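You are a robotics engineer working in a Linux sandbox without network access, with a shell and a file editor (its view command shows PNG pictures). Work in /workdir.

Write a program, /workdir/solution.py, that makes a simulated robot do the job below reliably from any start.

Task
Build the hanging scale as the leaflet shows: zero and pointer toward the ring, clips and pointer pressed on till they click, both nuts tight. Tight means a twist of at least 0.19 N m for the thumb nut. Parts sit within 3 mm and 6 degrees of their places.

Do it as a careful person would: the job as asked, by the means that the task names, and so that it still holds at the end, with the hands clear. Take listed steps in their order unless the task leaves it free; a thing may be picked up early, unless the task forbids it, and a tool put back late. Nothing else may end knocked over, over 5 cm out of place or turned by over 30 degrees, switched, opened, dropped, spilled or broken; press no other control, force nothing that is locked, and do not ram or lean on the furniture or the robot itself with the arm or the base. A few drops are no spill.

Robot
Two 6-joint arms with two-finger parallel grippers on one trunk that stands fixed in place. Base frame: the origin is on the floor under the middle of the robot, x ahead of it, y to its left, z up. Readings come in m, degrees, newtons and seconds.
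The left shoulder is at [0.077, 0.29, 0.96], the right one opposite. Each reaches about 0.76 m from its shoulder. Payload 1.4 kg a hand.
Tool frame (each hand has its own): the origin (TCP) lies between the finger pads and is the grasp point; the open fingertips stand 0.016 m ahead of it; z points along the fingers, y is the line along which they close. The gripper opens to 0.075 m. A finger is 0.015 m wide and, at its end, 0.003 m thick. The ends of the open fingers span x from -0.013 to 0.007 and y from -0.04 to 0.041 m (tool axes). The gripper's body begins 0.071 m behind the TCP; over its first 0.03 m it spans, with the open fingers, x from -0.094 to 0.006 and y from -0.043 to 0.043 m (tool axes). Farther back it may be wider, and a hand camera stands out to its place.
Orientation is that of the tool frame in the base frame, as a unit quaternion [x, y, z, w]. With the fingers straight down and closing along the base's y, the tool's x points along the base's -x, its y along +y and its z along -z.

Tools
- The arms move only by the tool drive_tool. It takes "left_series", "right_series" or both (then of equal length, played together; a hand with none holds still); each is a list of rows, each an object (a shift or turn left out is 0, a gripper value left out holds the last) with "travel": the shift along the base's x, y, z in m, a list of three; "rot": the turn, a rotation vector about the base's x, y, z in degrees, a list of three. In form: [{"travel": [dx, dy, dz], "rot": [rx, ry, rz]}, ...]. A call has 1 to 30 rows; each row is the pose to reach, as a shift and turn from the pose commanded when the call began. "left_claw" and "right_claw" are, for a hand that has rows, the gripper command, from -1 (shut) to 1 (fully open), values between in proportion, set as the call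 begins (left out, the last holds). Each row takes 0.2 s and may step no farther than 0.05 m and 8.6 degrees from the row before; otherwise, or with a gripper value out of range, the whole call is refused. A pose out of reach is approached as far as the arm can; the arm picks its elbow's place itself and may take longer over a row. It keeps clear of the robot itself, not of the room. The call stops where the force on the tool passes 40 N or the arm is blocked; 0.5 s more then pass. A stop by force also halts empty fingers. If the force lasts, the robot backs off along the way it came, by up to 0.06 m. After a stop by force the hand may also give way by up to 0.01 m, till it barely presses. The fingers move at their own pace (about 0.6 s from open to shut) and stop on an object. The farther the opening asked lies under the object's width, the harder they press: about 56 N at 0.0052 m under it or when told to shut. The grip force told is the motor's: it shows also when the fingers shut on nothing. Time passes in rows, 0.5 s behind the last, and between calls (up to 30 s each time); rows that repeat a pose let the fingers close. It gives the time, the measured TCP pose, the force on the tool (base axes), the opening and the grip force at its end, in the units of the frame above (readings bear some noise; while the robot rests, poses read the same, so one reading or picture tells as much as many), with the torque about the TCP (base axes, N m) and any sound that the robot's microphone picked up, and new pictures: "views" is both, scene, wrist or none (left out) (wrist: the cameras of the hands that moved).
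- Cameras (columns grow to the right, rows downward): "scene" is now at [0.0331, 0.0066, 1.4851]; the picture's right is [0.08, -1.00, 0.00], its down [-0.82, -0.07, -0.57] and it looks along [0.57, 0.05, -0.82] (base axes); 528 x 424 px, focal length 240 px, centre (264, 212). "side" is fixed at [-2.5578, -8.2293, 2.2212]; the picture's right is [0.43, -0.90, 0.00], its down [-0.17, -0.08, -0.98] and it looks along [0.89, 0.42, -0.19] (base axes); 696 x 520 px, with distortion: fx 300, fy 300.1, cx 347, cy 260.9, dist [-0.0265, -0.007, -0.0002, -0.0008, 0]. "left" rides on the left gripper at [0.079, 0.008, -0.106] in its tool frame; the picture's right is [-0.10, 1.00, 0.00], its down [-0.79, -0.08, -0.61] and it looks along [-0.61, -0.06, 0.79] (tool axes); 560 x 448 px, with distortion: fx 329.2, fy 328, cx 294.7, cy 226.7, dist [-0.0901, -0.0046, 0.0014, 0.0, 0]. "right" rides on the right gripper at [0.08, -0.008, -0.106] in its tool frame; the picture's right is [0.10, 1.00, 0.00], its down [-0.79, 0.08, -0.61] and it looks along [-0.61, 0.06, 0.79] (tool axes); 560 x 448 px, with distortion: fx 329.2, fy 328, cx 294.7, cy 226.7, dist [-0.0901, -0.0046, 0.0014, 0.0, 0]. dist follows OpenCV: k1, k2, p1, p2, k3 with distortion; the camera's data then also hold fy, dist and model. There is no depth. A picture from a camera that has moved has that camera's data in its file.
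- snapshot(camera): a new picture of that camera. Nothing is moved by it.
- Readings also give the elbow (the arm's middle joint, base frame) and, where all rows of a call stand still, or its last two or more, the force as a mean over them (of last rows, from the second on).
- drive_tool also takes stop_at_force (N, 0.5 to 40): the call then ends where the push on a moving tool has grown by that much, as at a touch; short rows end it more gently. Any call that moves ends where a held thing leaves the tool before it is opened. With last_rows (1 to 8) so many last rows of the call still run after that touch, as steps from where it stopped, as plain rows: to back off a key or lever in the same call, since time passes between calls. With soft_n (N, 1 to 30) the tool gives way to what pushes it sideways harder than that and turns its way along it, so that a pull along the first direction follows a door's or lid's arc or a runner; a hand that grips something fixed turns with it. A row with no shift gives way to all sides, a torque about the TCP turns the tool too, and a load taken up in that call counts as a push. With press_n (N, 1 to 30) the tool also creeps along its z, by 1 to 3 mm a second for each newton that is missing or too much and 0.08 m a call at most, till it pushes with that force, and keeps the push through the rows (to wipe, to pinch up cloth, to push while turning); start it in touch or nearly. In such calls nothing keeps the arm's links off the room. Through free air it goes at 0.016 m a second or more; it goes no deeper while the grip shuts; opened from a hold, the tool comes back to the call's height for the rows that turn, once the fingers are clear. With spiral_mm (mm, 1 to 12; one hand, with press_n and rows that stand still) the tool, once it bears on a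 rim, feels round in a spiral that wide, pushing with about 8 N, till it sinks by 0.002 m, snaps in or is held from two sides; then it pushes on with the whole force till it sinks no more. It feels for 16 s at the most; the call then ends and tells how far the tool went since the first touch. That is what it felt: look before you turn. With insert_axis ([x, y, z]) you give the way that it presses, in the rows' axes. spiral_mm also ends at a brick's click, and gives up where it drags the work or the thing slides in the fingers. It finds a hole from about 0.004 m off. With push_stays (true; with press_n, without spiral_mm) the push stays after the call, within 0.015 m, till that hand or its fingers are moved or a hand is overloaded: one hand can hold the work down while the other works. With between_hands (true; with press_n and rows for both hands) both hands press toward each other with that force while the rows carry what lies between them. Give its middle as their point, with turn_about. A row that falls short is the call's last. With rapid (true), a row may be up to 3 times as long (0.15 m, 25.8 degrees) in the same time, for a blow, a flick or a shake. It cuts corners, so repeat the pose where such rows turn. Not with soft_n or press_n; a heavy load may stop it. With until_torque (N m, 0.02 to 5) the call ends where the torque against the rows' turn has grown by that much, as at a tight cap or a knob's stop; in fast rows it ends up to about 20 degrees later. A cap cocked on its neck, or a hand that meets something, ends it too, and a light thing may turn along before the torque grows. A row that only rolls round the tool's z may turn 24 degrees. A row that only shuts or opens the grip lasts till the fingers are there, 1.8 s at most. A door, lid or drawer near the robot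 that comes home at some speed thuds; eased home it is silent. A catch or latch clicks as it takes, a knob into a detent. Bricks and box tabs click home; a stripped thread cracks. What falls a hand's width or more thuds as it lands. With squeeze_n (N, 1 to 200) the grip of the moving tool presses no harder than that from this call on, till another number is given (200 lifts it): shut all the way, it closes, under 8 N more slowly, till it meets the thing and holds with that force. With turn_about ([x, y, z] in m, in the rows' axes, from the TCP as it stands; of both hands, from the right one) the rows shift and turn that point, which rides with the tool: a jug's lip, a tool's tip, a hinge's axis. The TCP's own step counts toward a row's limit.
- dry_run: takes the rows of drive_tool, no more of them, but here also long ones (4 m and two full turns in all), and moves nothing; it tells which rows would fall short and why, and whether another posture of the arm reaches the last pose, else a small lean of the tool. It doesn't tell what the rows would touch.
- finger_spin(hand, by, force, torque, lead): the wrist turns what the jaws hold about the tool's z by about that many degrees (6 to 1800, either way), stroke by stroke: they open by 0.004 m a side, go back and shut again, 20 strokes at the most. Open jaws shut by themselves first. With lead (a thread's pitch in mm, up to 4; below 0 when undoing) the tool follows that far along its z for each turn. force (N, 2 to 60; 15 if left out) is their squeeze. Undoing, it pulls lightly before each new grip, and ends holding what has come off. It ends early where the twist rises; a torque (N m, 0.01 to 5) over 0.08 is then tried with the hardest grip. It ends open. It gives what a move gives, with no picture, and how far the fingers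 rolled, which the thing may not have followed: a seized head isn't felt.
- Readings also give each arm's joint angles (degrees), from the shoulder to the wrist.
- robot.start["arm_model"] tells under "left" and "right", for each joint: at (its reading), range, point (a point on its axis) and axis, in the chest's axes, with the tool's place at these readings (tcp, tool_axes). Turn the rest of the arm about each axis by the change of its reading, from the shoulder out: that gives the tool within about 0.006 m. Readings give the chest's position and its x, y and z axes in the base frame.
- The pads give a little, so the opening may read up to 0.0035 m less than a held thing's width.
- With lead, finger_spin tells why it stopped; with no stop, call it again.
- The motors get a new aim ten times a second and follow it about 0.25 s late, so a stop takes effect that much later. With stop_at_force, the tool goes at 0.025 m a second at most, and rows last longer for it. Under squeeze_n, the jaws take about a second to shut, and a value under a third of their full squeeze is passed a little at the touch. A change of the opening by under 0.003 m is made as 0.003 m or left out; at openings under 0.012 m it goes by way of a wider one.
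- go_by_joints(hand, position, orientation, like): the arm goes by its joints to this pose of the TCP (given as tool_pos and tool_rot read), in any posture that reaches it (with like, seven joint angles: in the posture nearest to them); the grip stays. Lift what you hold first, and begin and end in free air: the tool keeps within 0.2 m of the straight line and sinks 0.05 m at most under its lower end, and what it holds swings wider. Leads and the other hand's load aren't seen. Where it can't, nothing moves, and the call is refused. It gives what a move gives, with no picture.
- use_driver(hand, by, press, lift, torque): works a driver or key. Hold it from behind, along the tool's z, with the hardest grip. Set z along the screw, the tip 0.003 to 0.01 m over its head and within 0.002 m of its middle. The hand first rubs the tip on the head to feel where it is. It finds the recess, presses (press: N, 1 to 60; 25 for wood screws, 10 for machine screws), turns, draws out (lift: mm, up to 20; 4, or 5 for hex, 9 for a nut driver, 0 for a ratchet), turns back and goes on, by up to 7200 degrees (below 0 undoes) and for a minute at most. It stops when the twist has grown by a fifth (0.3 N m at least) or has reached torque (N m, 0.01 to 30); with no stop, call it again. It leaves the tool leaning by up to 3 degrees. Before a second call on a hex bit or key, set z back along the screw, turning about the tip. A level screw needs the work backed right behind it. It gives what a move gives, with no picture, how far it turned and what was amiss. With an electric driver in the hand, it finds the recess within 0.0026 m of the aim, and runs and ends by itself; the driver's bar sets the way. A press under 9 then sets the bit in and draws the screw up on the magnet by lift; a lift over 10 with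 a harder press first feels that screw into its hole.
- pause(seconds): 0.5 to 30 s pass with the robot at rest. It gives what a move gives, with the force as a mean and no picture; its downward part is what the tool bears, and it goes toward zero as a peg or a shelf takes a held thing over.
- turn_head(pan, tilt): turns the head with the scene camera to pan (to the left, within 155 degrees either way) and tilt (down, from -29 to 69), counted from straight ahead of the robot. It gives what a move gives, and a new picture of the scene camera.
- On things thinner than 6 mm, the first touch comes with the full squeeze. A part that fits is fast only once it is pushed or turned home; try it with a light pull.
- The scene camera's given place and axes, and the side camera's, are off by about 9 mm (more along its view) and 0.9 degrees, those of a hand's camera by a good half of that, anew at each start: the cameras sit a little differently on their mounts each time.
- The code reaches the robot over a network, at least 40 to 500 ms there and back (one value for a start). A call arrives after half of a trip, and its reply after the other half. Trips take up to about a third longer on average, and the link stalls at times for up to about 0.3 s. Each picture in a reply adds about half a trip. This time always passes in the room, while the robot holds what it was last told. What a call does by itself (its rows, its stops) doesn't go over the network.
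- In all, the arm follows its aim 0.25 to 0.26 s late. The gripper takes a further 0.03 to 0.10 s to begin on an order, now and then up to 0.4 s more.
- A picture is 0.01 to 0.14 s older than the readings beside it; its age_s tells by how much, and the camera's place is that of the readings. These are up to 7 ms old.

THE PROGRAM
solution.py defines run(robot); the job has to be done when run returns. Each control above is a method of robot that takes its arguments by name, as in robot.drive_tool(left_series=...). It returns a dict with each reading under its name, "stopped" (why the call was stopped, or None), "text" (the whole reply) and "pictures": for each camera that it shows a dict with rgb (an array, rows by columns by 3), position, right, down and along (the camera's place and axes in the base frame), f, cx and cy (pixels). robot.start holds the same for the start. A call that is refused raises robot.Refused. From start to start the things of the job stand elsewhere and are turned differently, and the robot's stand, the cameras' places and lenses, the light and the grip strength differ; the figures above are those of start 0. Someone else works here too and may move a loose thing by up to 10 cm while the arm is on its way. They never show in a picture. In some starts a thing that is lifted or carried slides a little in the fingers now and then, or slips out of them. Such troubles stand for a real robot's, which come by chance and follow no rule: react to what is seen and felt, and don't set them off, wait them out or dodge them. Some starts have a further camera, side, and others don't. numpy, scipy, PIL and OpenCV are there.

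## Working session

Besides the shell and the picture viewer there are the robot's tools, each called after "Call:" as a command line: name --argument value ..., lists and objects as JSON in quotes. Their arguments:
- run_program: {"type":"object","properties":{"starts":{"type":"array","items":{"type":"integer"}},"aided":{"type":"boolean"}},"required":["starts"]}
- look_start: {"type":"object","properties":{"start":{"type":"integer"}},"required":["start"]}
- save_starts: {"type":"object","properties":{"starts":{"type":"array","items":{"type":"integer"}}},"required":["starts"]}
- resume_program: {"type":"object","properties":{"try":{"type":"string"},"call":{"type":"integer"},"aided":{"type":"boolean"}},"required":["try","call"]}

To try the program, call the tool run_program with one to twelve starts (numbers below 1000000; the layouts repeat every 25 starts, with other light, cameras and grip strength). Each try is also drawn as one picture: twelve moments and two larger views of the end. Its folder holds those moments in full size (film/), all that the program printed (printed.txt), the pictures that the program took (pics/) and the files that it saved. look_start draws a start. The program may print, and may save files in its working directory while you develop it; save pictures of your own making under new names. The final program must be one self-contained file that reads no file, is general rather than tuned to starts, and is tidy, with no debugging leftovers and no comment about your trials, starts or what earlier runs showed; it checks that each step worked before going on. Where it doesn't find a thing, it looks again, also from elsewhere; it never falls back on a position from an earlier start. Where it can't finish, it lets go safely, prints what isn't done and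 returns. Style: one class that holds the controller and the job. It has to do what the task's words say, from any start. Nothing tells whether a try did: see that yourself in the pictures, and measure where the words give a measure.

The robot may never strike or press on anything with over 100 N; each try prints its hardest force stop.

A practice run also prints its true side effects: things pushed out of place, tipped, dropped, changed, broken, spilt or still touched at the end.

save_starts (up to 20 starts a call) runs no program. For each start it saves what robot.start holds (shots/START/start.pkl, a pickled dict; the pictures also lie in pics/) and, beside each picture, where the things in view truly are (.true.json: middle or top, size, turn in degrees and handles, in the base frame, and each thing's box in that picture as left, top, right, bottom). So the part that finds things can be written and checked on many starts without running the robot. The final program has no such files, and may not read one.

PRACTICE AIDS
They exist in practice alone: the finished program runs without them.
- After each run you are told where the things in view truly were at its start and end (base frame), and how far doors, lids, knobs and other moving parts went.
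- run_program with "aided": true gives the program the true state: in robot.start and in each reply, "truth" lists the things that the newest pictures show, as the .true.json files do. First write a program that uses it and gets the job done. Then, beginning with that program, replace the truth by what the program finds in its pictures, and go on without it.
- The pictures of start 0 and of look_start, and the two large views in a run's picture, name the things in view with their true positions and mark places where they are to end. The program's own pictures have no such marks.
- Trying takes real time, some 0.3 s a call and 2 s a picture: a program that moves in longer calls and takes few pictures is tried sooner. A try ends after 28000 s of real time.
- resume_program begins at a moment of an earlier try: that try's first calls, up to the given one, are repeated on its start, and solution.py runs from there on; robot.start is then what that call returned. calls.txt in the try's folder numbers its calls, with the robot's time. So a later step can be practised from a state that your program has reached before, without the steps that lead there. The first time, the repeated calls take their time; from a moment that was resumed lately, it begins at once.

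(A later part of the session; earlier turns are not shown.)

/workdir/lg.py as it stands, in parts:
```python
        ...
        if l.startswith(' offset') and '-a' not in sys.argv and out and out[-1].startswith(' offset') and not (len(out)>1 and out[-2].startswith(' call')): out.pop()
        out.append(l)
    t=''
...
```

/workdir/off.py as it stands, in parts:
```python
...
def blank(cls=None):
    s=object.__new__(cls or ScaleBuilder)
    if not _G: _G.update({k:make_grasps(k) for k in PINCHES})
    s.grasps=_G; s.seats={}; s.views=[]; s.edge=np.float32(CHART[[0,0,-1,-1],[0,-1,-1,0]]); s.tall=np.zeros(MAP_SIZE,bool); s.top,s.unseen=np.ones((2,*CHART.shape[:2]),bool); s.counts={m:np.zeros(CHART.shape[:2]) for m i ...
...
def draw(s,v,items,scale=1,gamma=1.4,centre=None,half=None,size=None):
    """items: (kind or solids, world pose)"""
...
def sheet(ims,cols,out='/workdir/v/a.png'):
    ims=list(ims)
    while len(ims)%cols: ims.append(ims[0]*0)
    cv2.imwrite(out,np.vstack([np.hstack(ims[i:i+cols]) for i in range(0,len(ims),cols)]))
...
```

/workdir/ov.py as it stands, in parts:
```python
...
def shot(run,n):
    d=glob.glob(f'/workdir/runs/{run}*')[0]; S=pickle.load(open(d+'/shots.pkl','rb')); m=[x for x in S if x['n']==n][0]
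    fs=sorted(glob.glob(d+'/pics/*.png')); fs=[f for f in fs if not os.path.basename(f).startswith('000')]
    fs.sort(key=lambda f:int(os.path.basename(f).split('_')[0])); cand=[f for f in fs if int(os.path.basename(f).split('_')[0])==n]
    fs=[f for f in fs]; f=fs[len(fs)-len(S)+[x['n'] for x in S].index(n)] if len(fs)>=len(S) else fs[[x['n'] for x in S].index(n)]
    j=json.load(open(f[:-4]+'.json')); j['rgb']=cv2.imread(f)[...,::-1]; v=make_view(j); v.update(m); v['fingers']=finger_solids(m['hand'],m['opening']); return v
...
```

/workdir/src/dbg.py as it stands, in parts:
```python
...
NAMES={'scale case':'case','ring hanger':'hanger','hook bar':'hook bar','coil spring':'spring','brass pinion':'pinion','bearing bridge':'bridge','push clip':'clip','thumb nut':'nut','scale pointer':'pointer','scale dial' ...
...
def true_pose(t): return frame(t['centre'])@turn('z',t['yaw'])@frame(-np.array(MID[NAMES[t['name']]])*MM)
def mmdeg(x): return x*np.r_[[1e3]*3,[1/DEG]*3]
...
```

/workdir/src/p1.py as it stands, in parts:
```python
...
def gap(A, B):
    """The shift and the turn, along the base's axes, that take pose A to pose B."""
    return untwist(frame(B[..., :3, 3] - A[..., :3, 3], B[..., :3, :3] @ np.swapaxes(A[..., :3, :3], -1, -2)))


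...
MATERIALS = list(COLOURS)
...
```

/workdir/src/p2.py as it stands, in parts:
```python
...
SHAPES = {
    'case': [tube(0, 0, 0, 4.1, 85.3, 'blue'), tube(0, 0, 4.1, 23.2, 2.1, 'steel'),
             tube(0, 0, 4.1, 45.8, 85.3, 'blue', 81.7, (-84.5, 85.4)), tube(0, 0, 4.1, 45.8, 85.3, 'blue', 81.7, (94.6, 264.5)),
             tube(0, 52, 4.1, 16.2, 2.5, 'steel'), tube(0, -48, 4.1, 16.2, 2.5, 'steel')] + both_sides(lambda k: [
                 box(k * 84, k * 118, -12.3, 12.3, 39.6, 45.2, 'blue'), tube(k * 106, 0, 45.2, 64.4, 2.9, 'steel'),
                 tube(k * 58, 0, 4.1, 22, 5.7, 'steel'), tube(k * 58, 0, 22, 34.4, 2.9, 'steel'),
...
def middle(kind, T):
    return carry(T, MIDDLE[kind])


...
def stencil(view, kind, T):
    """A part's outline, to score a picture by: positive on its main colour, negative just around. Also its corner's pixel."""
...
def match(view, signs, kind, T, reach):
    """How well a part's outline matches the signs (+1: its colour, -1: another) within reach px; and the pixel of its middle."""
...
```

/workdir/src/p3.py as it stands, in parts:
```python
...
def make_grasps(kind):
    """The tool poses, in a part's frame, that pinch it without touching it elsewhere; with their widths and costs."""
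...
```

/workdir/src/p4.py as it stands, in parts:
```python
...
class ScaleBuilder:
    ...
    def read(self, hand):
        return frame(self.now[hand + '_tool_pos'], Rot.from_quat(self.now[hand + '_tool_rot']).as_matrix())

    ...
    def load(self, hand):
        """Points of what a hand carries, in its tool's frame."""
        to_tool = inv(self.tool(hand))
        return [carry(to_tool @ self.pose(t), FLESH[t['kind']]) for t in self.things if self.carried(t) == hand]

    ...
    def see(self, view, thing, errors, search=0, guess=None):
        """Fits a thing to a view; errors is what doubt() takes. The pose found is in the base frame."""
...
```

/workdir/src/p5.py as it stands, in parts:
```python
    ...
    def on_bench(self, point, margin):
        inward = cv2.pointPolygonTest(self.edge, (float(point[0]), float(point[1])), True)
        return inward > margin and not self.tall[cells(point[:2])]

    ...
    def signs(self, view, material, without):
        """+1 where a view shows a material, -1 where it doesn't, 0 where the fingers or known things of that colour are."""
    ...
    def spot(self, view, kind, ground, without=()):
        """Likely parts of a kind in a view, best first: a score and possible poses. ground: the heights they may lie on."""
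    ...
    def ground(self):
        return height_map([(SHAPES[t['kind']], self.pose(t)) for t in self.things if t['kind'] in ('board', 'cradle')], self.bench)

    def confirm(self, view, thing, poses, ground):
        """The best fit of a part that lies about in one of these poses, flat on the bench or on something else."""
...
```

```bash
cd /workdir && sed -i "s/print(t)/print(t.replace('drive_tool ','').replace('{\\\\'press_n\\\\': ','{'))/" lg.py && sed -i "s/^        out.append(l)/        if out and l.startswith('<route') and l[:30] in [o[:30] for o in out[-2:]]: continue\n        if l.startswith(' offset') and '-a' not in sys.argv and out and out[-1].startswith(' offset') and not (len(out)>1 and out[-2].startswith(' call')): out.pop()\n        out.append(l)/; s/if x!='-v'/if x[0]!='-'/" lg.py && python lg.py 028 | cut -c1-1200
```

```text
== 028_start0

> fit_part clip 0 [call 438]
<route 0.0 left 24 tilt 0 from [356.3 332.1 740.8] h0.0 t0.0 to None cpu 0.0
<route 1.5 left 24 tilt 0 from [465.4 583.5 740.8] h-135.1 t0.0 to None cpu 0.0
> take clip [call 438]; lower left -1.7 Fz 2.7; grip w 14.7;< take True
CHECKPOINT holding clip 448 t=860
> insert clip [call 448]; offset #461 [-0.2 0.2 10.9 0.3 0.2 0 ] true [1.3 0.7 10 -0 0 ]; call 462 {4} l [446.3 102 786.1] F [-2.7 1.5 5 ] w 14.7 55.8 ; offset #463 [-1.5 -1.3 3.1 0.2 1.6 0.3] true [0 0 1 -0 0];< insert None; call 464 {14} l [446.9 103.3 783.6] F [-3.4 0.1 16.5] w 14.7 55.8 heard: snap; call 465 {3} l [447.3 103.1 785 ] F [-5.2 2.1 6.1] w 14.7 56.2 ; grip w 32.8
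SEATED clip 0.83 [-0.1 0 -0 -0 -0 -0 ] true [0 0 0 -0 0]
CHECKPOINT clip 468 t=893
> fit_part clip 1 [call 468]
<route 1.5 left 24 tilt 0 from [465.4 583.5 740.8] h-135.1 t0.0 to None cpu 0.0
> take clip [call 468]; lower left -0.6 Fz 1.5; grip w 14.5;< take True
CHECKPOINT holding clip 479 t=916
> insert clip [call 479]; offset #498 [0.2 0.1 11.8 -0.2 -0 -0.3] true [-0.7 1.2 11 -0 0 ]; call 499 {4} l [332.7 71.1 787.3] F [0.7 -0.1 7.6] w 14.7 56.0 ; offset #500 [0.5 -0.3 1.9 -0.3 -0.2 -0.2] true [0.2 1 1 -0 0 ];< insert None; call 501 {14} l [331.8 71 785.3] F [-1.2 1.6 15.4] w 14.7 55.5 heard: snap; call 502 {3} l [332.3 71.1 786.6] F [1 0.5 6.7] w 14.7 56.2 ; grip w 28.8
SEATED clip 0.8 [0.4 -0.1 -0 0 0 0 ] true [-0 -0 0 -0 0]
CHECKPOINT clip 505 t=960
> fit_part dial 0 [call 505]
<route 6.5 right 179 tilt 37 from [676.6 -313 742 ] h174.5 t0.9 to [450.2 -227.7 740.7] h180.0 t0.0 cpu 0.6
> take dial [call 505]; lower left -1.0 Fz 5.5; grip w 27.0;< take True
> put dial [call 516]; lower left -2.4 Fz 3.4; grip w 45.0
<route 0.7 right 42 tilt 14 from [451.2 -228.8 741.6] h179.7 t0.6 to None cpu 0.0
> take dial [call 526]; lower left -0.5 Fz 3.7; grip w 26.0;< take True
CHECKPOINT holding dial 536 t=1015
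> insert dial [call 536]; offset #553 [0.1 -0.5 19.6 0.4 -0.5 0.4] true [-2.2 -0.4 19.5 1 1 ]; call 554 {4} r [393 84.2 803.3] F [-3.3 -2 5.4] w 25.3 55.8 ; offset #555 [-0.7 -1 1.3 0.1 -1.1 0.5] true [-1.2 -0.7 1.5 -6 1 ];< insert None; grip w 43.2
SEATED dial 0.82 [-0.6 -1 -0.2 0 0 0.3] true [-1.2 -0.7 -0.5 -6 0 ]
CHECKPOINT dial 558 t=1048
> fit_part pointer 0 [call 558]
<route 1.2 right 198 tilt 15 from [442.2 -351.8 740.9] h-114.7 t0.5 to None cpu 0.0
> take pointer [call 558]; lower left -1.4 Fz 4.2; grip w 14.7;< take True
CHECKPOINT holding pointer 568 t=1064
> insert pointer [call 568]; offset #574 [0.1 0.5 12.1 -0 -0.1 -0.1] true [-1 1.1 11 1 5 ]; call 575 {4} r [391.8 82.9 815.7] F [4.3 0.9 7.5] w 14.5 56.5 ; offset #576 [0.2 -0.8 1.4 -1.3 -0.6 -0.2] true [-0.3 -0.1 0 1 7 ];< insert None; call 577 {14} r [390.9 83.6 813 ] F [1.2 -6.8 16.5] w 14.5 55.6 ; call 578 {22} r [389.1 85.3 809.9] F [3 -8.9 22.7] w 14.5 55.8 heard: snap; call 579 {3} r [390.2 85.3 813.7] F [2.8 -3.1 5.8] w 14.5 55.7 ; grip w 32.5
SEATED pointer 0.74 [-0.5 -0 0 -0 -0 0.2] true [-0.9 -1.1 2 0 2 ]
CHECKPOINT pointer 582 t=1094
> fit_part cover 0 [call 582]
<route 10.6 left 3 tilt 22 from [716.3 448.4 741.2] h42.9 t0.3 to [618.2 396.2 740.7] h60.0 t0.0 cpu 0.2
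> take cover [call 582];< take False
<route inf left 0 tilt 0 from [722 459.5 742.4] h45.5 t0.2 to None cpu 0.0
> draw_near cover [call 585]; call 589 {5} l [661.4 484.5 780.7] F [-1.9 0.1 6.2] w 0.0 43.4 ; call 590 {5} l [576.8 456.3 775.1] F [6.7 0.4 7.3] w 0.0 42.5 
> seek cover [call 592]
add cover [650.6 461.5 752.5] h82.3 t0.3 #594
<route inf left 0 tilt 0 from [650.5 461.5 741.2] h82.3 t0.3 to None cpu 0.0
> draw_near cover [call 594]; call 598 {5} l [598.8 418.5 783.3] F [-1.9 -0.7 7.4] w 0.0 43.1 ; call 599 {5} l [571.7 411.7 781.3] F [7.1 1.6 7 ] w 0.0 42.8 
> seek cover [call 601]
add cover [619.8 452.1 754.8] h82.6 t0.8 #663
<route 2.6 left 5 tilt 14 from [619.7 452 742.1] h82.6 t0.8 to None cpu 0.0
> take cover [call 663];< take False
<route inf left 0 tilt 2 from [630.2 455.7 744.1] h83.1 t1.6 to None cpu 0.0
> draw_near cover [call 666]
> seek cover [call 669]
add cover [624.6 447.7 753.3] h77.5 t0.3 #721
<route 1.6 left 5 tilt 15 from [624.6 447.7 741.3] h77.5 t0.3 to None cpu 0.0
> take cover [call 721]; lower left -1.5 Fz 4.2; grip w 23.8;< take True
CHECKPOINT holding cover 731 t=1552
> insert cover [call 731]
Traceback (most recent call last):; File "solution.py", line 1721, in run; File "solution.py", line 1764, in experiment; File "solution.py", line 1640, in fit_part; File "solution.py", line 1595, in insert; File "solution.py", line 1582, in aim; File "solution.py", line 1575, in offset
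<run_path>.Mishap: the case has moved
```

```bash
cd /workdir && python lg.py 028 "fit_part cover" -v | grep see | cut -c1-90 | head -24; python - <<'E'
exec(open('/workdir/off.py').read())
g=make_grasps('dial')
for i in (42,179): G=g['tool'][i]; print(i,np.degrees(np.arctan2(G[1,1],G[0,1])))
S=pickle.load(open('/workdir/runs/028_start0/shots.pkl','rb')); print([m['n'] for m in S if m['n']>580])
print([(m['n'],[(t['yaw'],t['tilt']) for t in m['truth'] if t['name']=='scale dial']) for m in S if 505<m['n']<560])
E
python ov.py 028 3 460 555 558 585 603 731 733
```

```text
 see #585 l cover 0.62 319 [5.7 11.2 1.2 0.2 -0.4 2.6];< take False
 see #587 l cover 0.77 432 [-5.8 -11.3 -3.9 0.5 0.6 1.4]
> seek cover [call 592]
 see #596 l cover 0.93 518 [-0.4 0.7 2.5 0.5 0.8 -0.1]
> seek cover [call 601]
 see #666 l cover 0.84 317 [10.5 3.7 -1.2 -0.9 0.2 0.5];< take False
 see #669 l cover 0.36 301 [-4.5 -2.4 -2 -1.3 1 1.3]
> seek cover [call 669]
 see #723 l cover 0.95 385 [2.7 3.1 -1 -0.6 0 0.5]
 see #725 l cover 0.91 417 [-0.1 0.6 0.8 0.4 -0.1 0.2]
 see #731 l cover 0.97 453 [1.7 0.1 -3 -0.4 0.5 0 ]*;< take True
 see #733 l cover 0.78 372 [1.5 0.4 -5.1 -0.1 1.1 -0 ]*
 see #733 l case 0.0 0 [0 0 0 -0 -0 0]
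42 -165.00000000000003
179 -90.00000000000001
[582, 585, 587, 594, 596, 603, 605, 608, 610, 612, 614, 616, 619, 621, 624, 627, 629, 632, 634, 637, 640, 642, 645, 647, 649, 651, 653, 655, 657, 660, 663, 666, 669, 671, 673, 675, 678, 681, 684, 687, 690, 693, 695, 698, 700, 702, 705, 708, 711, 713, 715, 718, 721, 723, 725, 731, 733]
[(508, [(174.0, 0)]), (511, [(174.0, 0)]), (516, [(174.0, 0)]), (518, [(178.0, 1)]), (526, [(-180.0, 0)]), (528, [(-180.0, 0)]), (531, [(-180.0, 0)]), (536, [(180.0, 0)]), (538, [(-165.0, 1)]), (540, [(-165.0, 1)]), (544, [(-165.0, 1)]), (547, [(-164.0, 0)]), (549, [(-164.0, 0)]), (551, [(-164.0, 2)]), (553, [(-164.0, 1)]), (555, [(-171.0, 1)]), (558, [(-171.0, 0)])]
```

View /workdir/v/a.png

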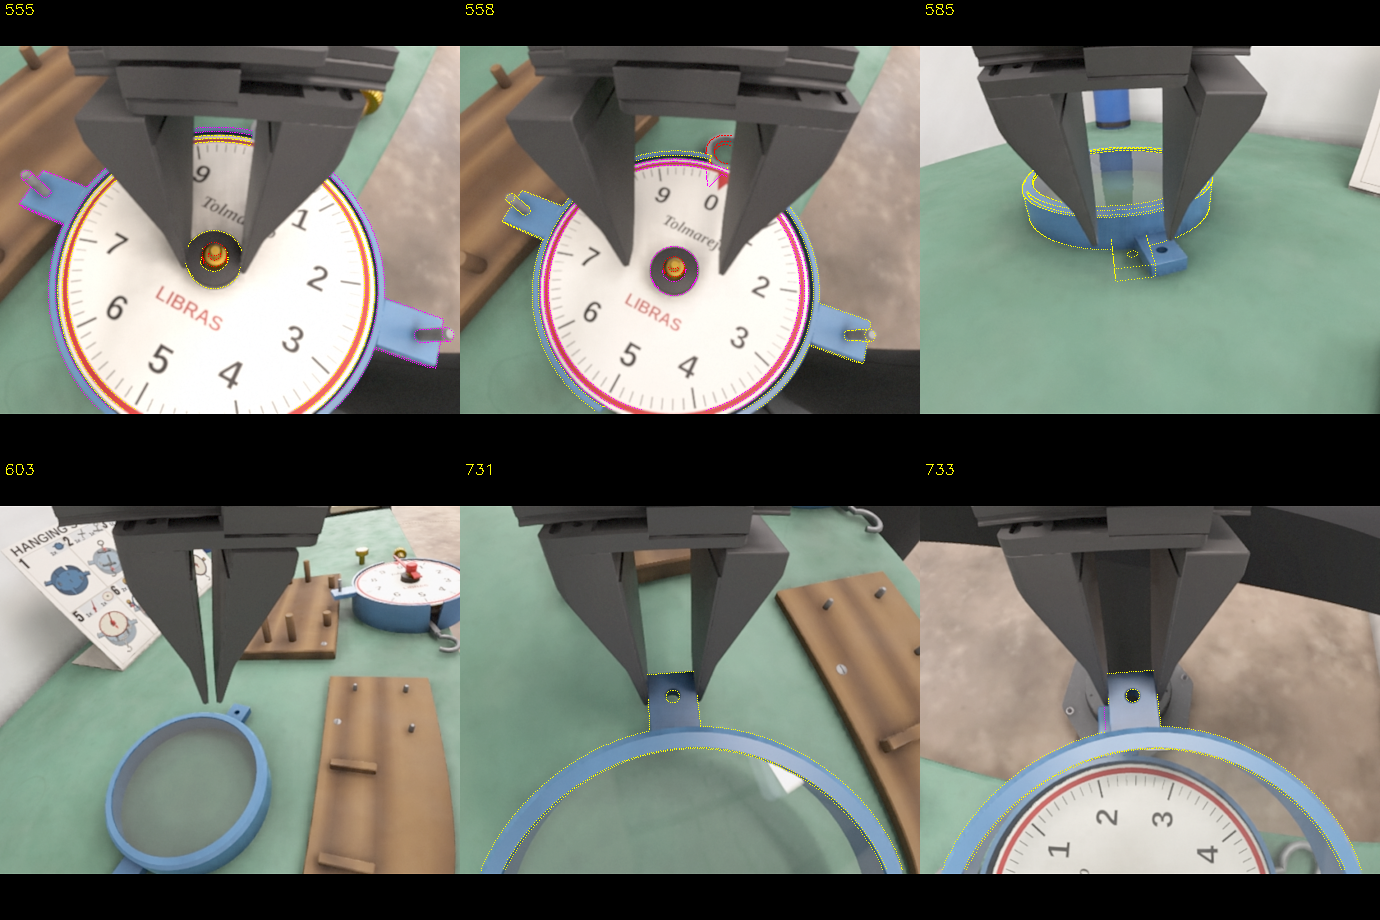

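```bash
cd /workdir
cat > dt.py <<'E'
# dt.py RUN ck kind shots..: run spot/confirm on stored shots
import sys
exec(open('/workdir/ov.py').read().split("if __name__")[0])
def state(run,ck):
    d=pickle.load(open(glob.glob(f'/workdir/runs/{run}*/ck_{ck}.pkl')[0],'rb')); s=blank(); s.__dict__.update(d['state']); s.now=d['state']['now']; return s
if __name__=='__main__':
  run,ck,kind=sys.argv[1:4]; s=state(run,ck); ims=[]
  for n in map(int,sys.argv[4:]):
    v=shot(run,n); s.things=[dict(kind=k,T=P,hand=None,seat=None) for k,P,h,se in v['poses'] if k!=kind]; s.camera=lambda v:v['camera']; g=s.ground()
    tr=[true_pose(t) for t in v['truth'] or [] if NAMES.get(t['name'])==kind]; out=[]; items=[]
    for score,poses in s.spot(v,kind,g)[:2]:
        f=s.confirm(v,dict(kind=kind),poses,g); x=min((mmdeg(gap(T,f['T'])) for T in tr),key=length,default=np.zeros(6)); x[5]=(x[5]+90)%180-90
        out.append('%.2f/%.2f %s'%(score,f['share'],x)); items.append((kind,f['T']))
    print(n,out); im=draw(s,v,items,size=400,centre=(280,224),half=280); 
    sg=cv2.resize(np.uint8(127+127*s.signs(v,MATERIALS[SHAPES[kind][0]['material']],())),(140,112))[::-1,::-1]; im[:112,:140]=sg[...,None]; ims.append(im)
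  sheet(ims,min(4,len(ims)))
E
python dt.py 028 582 cover 594 603 605 608 663 671 673 721
```

```text
594 ['0.65/0.78 [ 1.5  0.5 -2.5 -0.2  0.2 -3.7]']
603 ['0.59/0.83 [ 0.5  1.6 -1.9 -0.1  0.1 -3.3]']
605 []
608 []
663 ['0.83/0.63 [-6.3  4.  -0.2 -0.5  0.6  4.6]']
671 ['0.53/0.76 [ 0.3  0.6 -1.3 -0.1  0.1 -8.7]']
673 ['0.62/0.83 [-0.5 -1.5 -2.6  0.2  0.3 -0.7]']
721 ['0.64/0.80 [-1.4 -0.3 -1.7  0.1  0.3 -0.5]']
```

View /workdir/v/a.png

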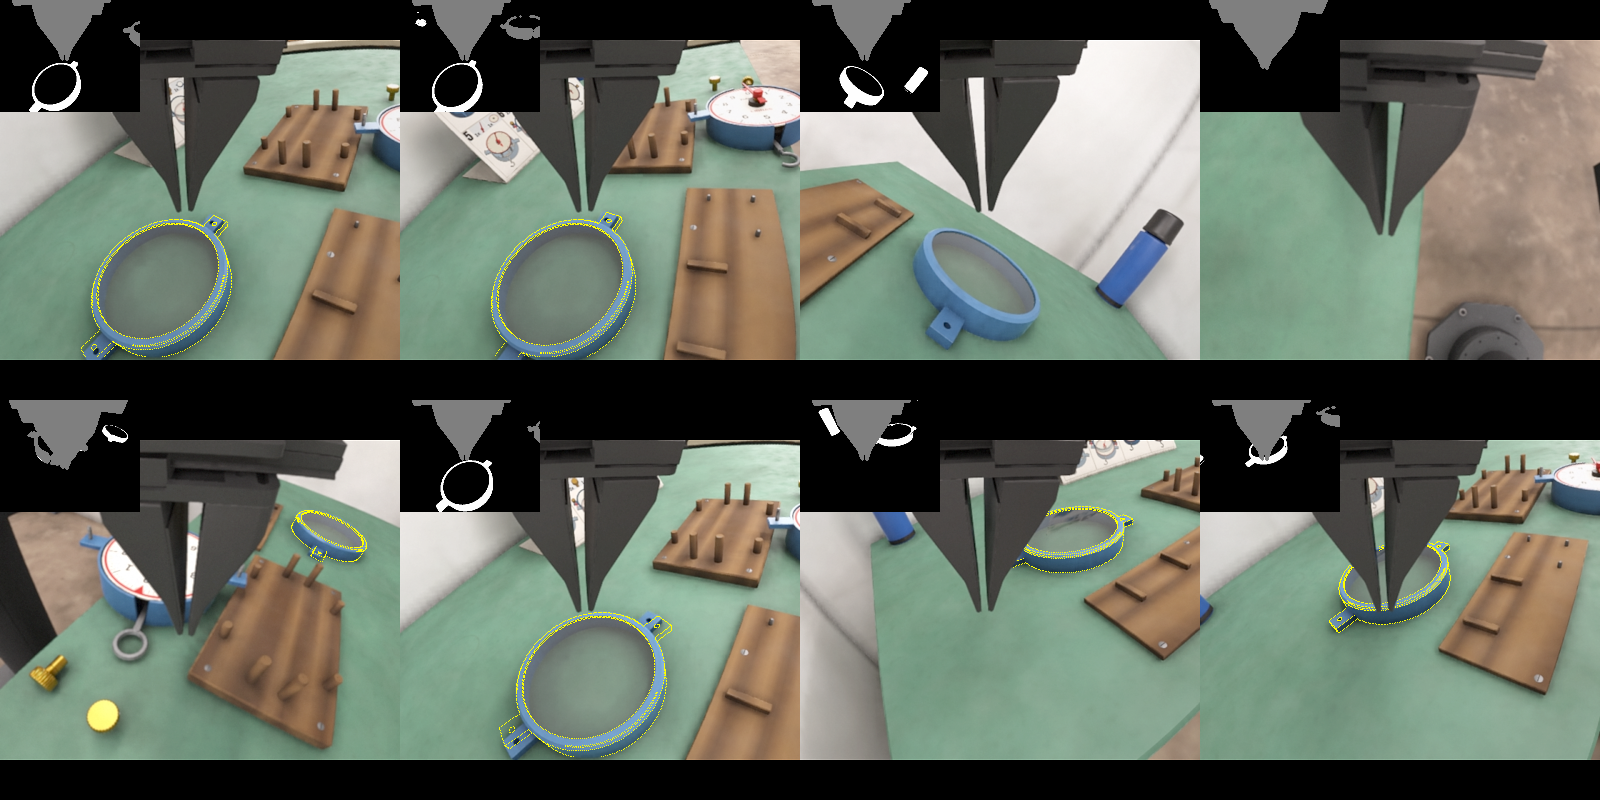

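```bash
cd /workdir && python - <<'E'
exec(open('/workdir/dt.py').read().split("if __name__=='__main__':\n  run")[0])
s=state('028',582); ims=[]; kind='cover'
for n in (603,605,671):
    v=shot('028',n); s.things=[dict(kind=k,T=P,hand=None,seat=None) for k,P,h,se in v['poses'] if k!=kind]; s.camera=lambda v:v['camera']
    T=[true_pose(t) for t in v['truth'] if NAMES.get(t['name'])==kind][0]; f=s.see(v,dict(kind=kind),(8,5,2,3),20,T)
    sg=s.signs(v,'blue',()); print(n,f['share'],mmdeg(gap(T,f['T'])),match(v,sg,kind,f['seen'],2)[0],s.on_bench(middle(kind,T),-.012))
    w,c=stencil(v,kind,f['seen']); im=np.stack([np.uint8(127+127*sg)]*3,-1); W=cv2.warpAffine(np.sign(w),np.c_[np.eye(2),c].astype(float),(560,448)); im[...,2]=127+127*W; ims.append(im[::-1,::-1])
sheet(ims,3)
E
```

```text
603 0.8846423492635024 [ 0.5  1.5 -1.9 -0.1  0.1 -0.3] 0.8007919788360596 True
605 0.8409071109354876 [-0.4  3.1 -1.1  0.2  0.1 -0. ] 0.9392579793930054 True
671 0.8543530118124208 [ 0.2  0.7 -1.2 -0.   0.2 -0.5] 0.931851863861084 True
```

View /workdir/v/a.png

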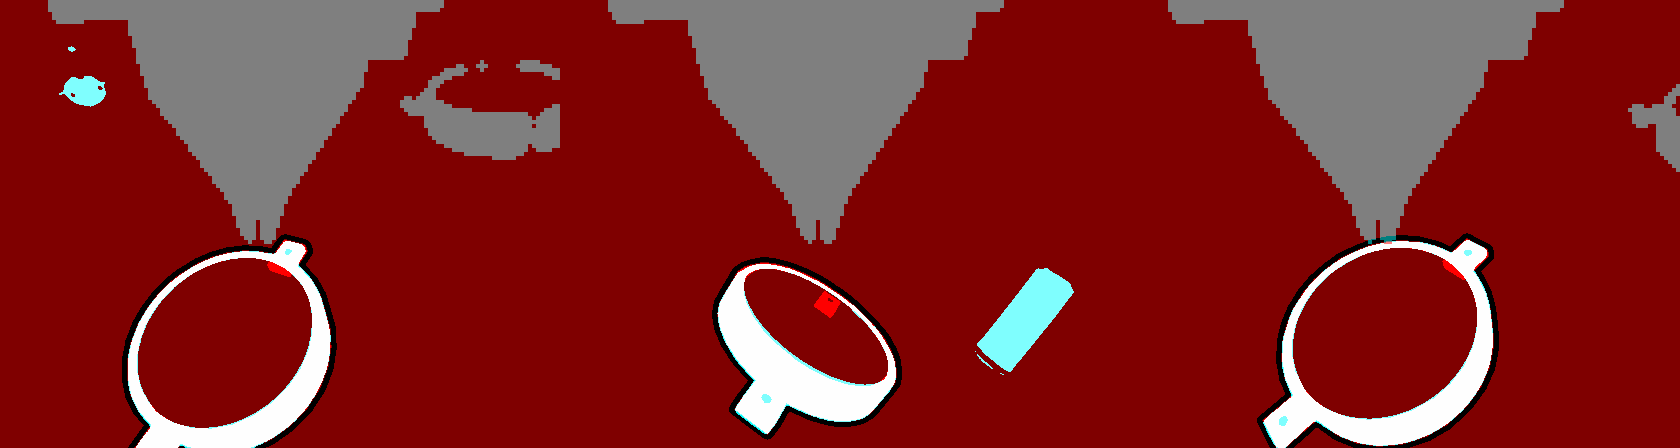

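```bash
cd /workdir && wc -l src/*.py exp/*.py
```

```text
   101 src/dbg.py
   377 src/p1.py
   176 src/p2.py
   126 src/p3.py
   287 src/p4.py
   231 src/p5.py
   163 src/p6.py
   197 src/p7.py
    91 src/p8.py
    17 exp/clip.py
     5 exp/move.py
    16 exp/rest.py
    18 exp/spiral.py
     2 exp/survey.py
    24 exp/touch.py
  1831 total
```

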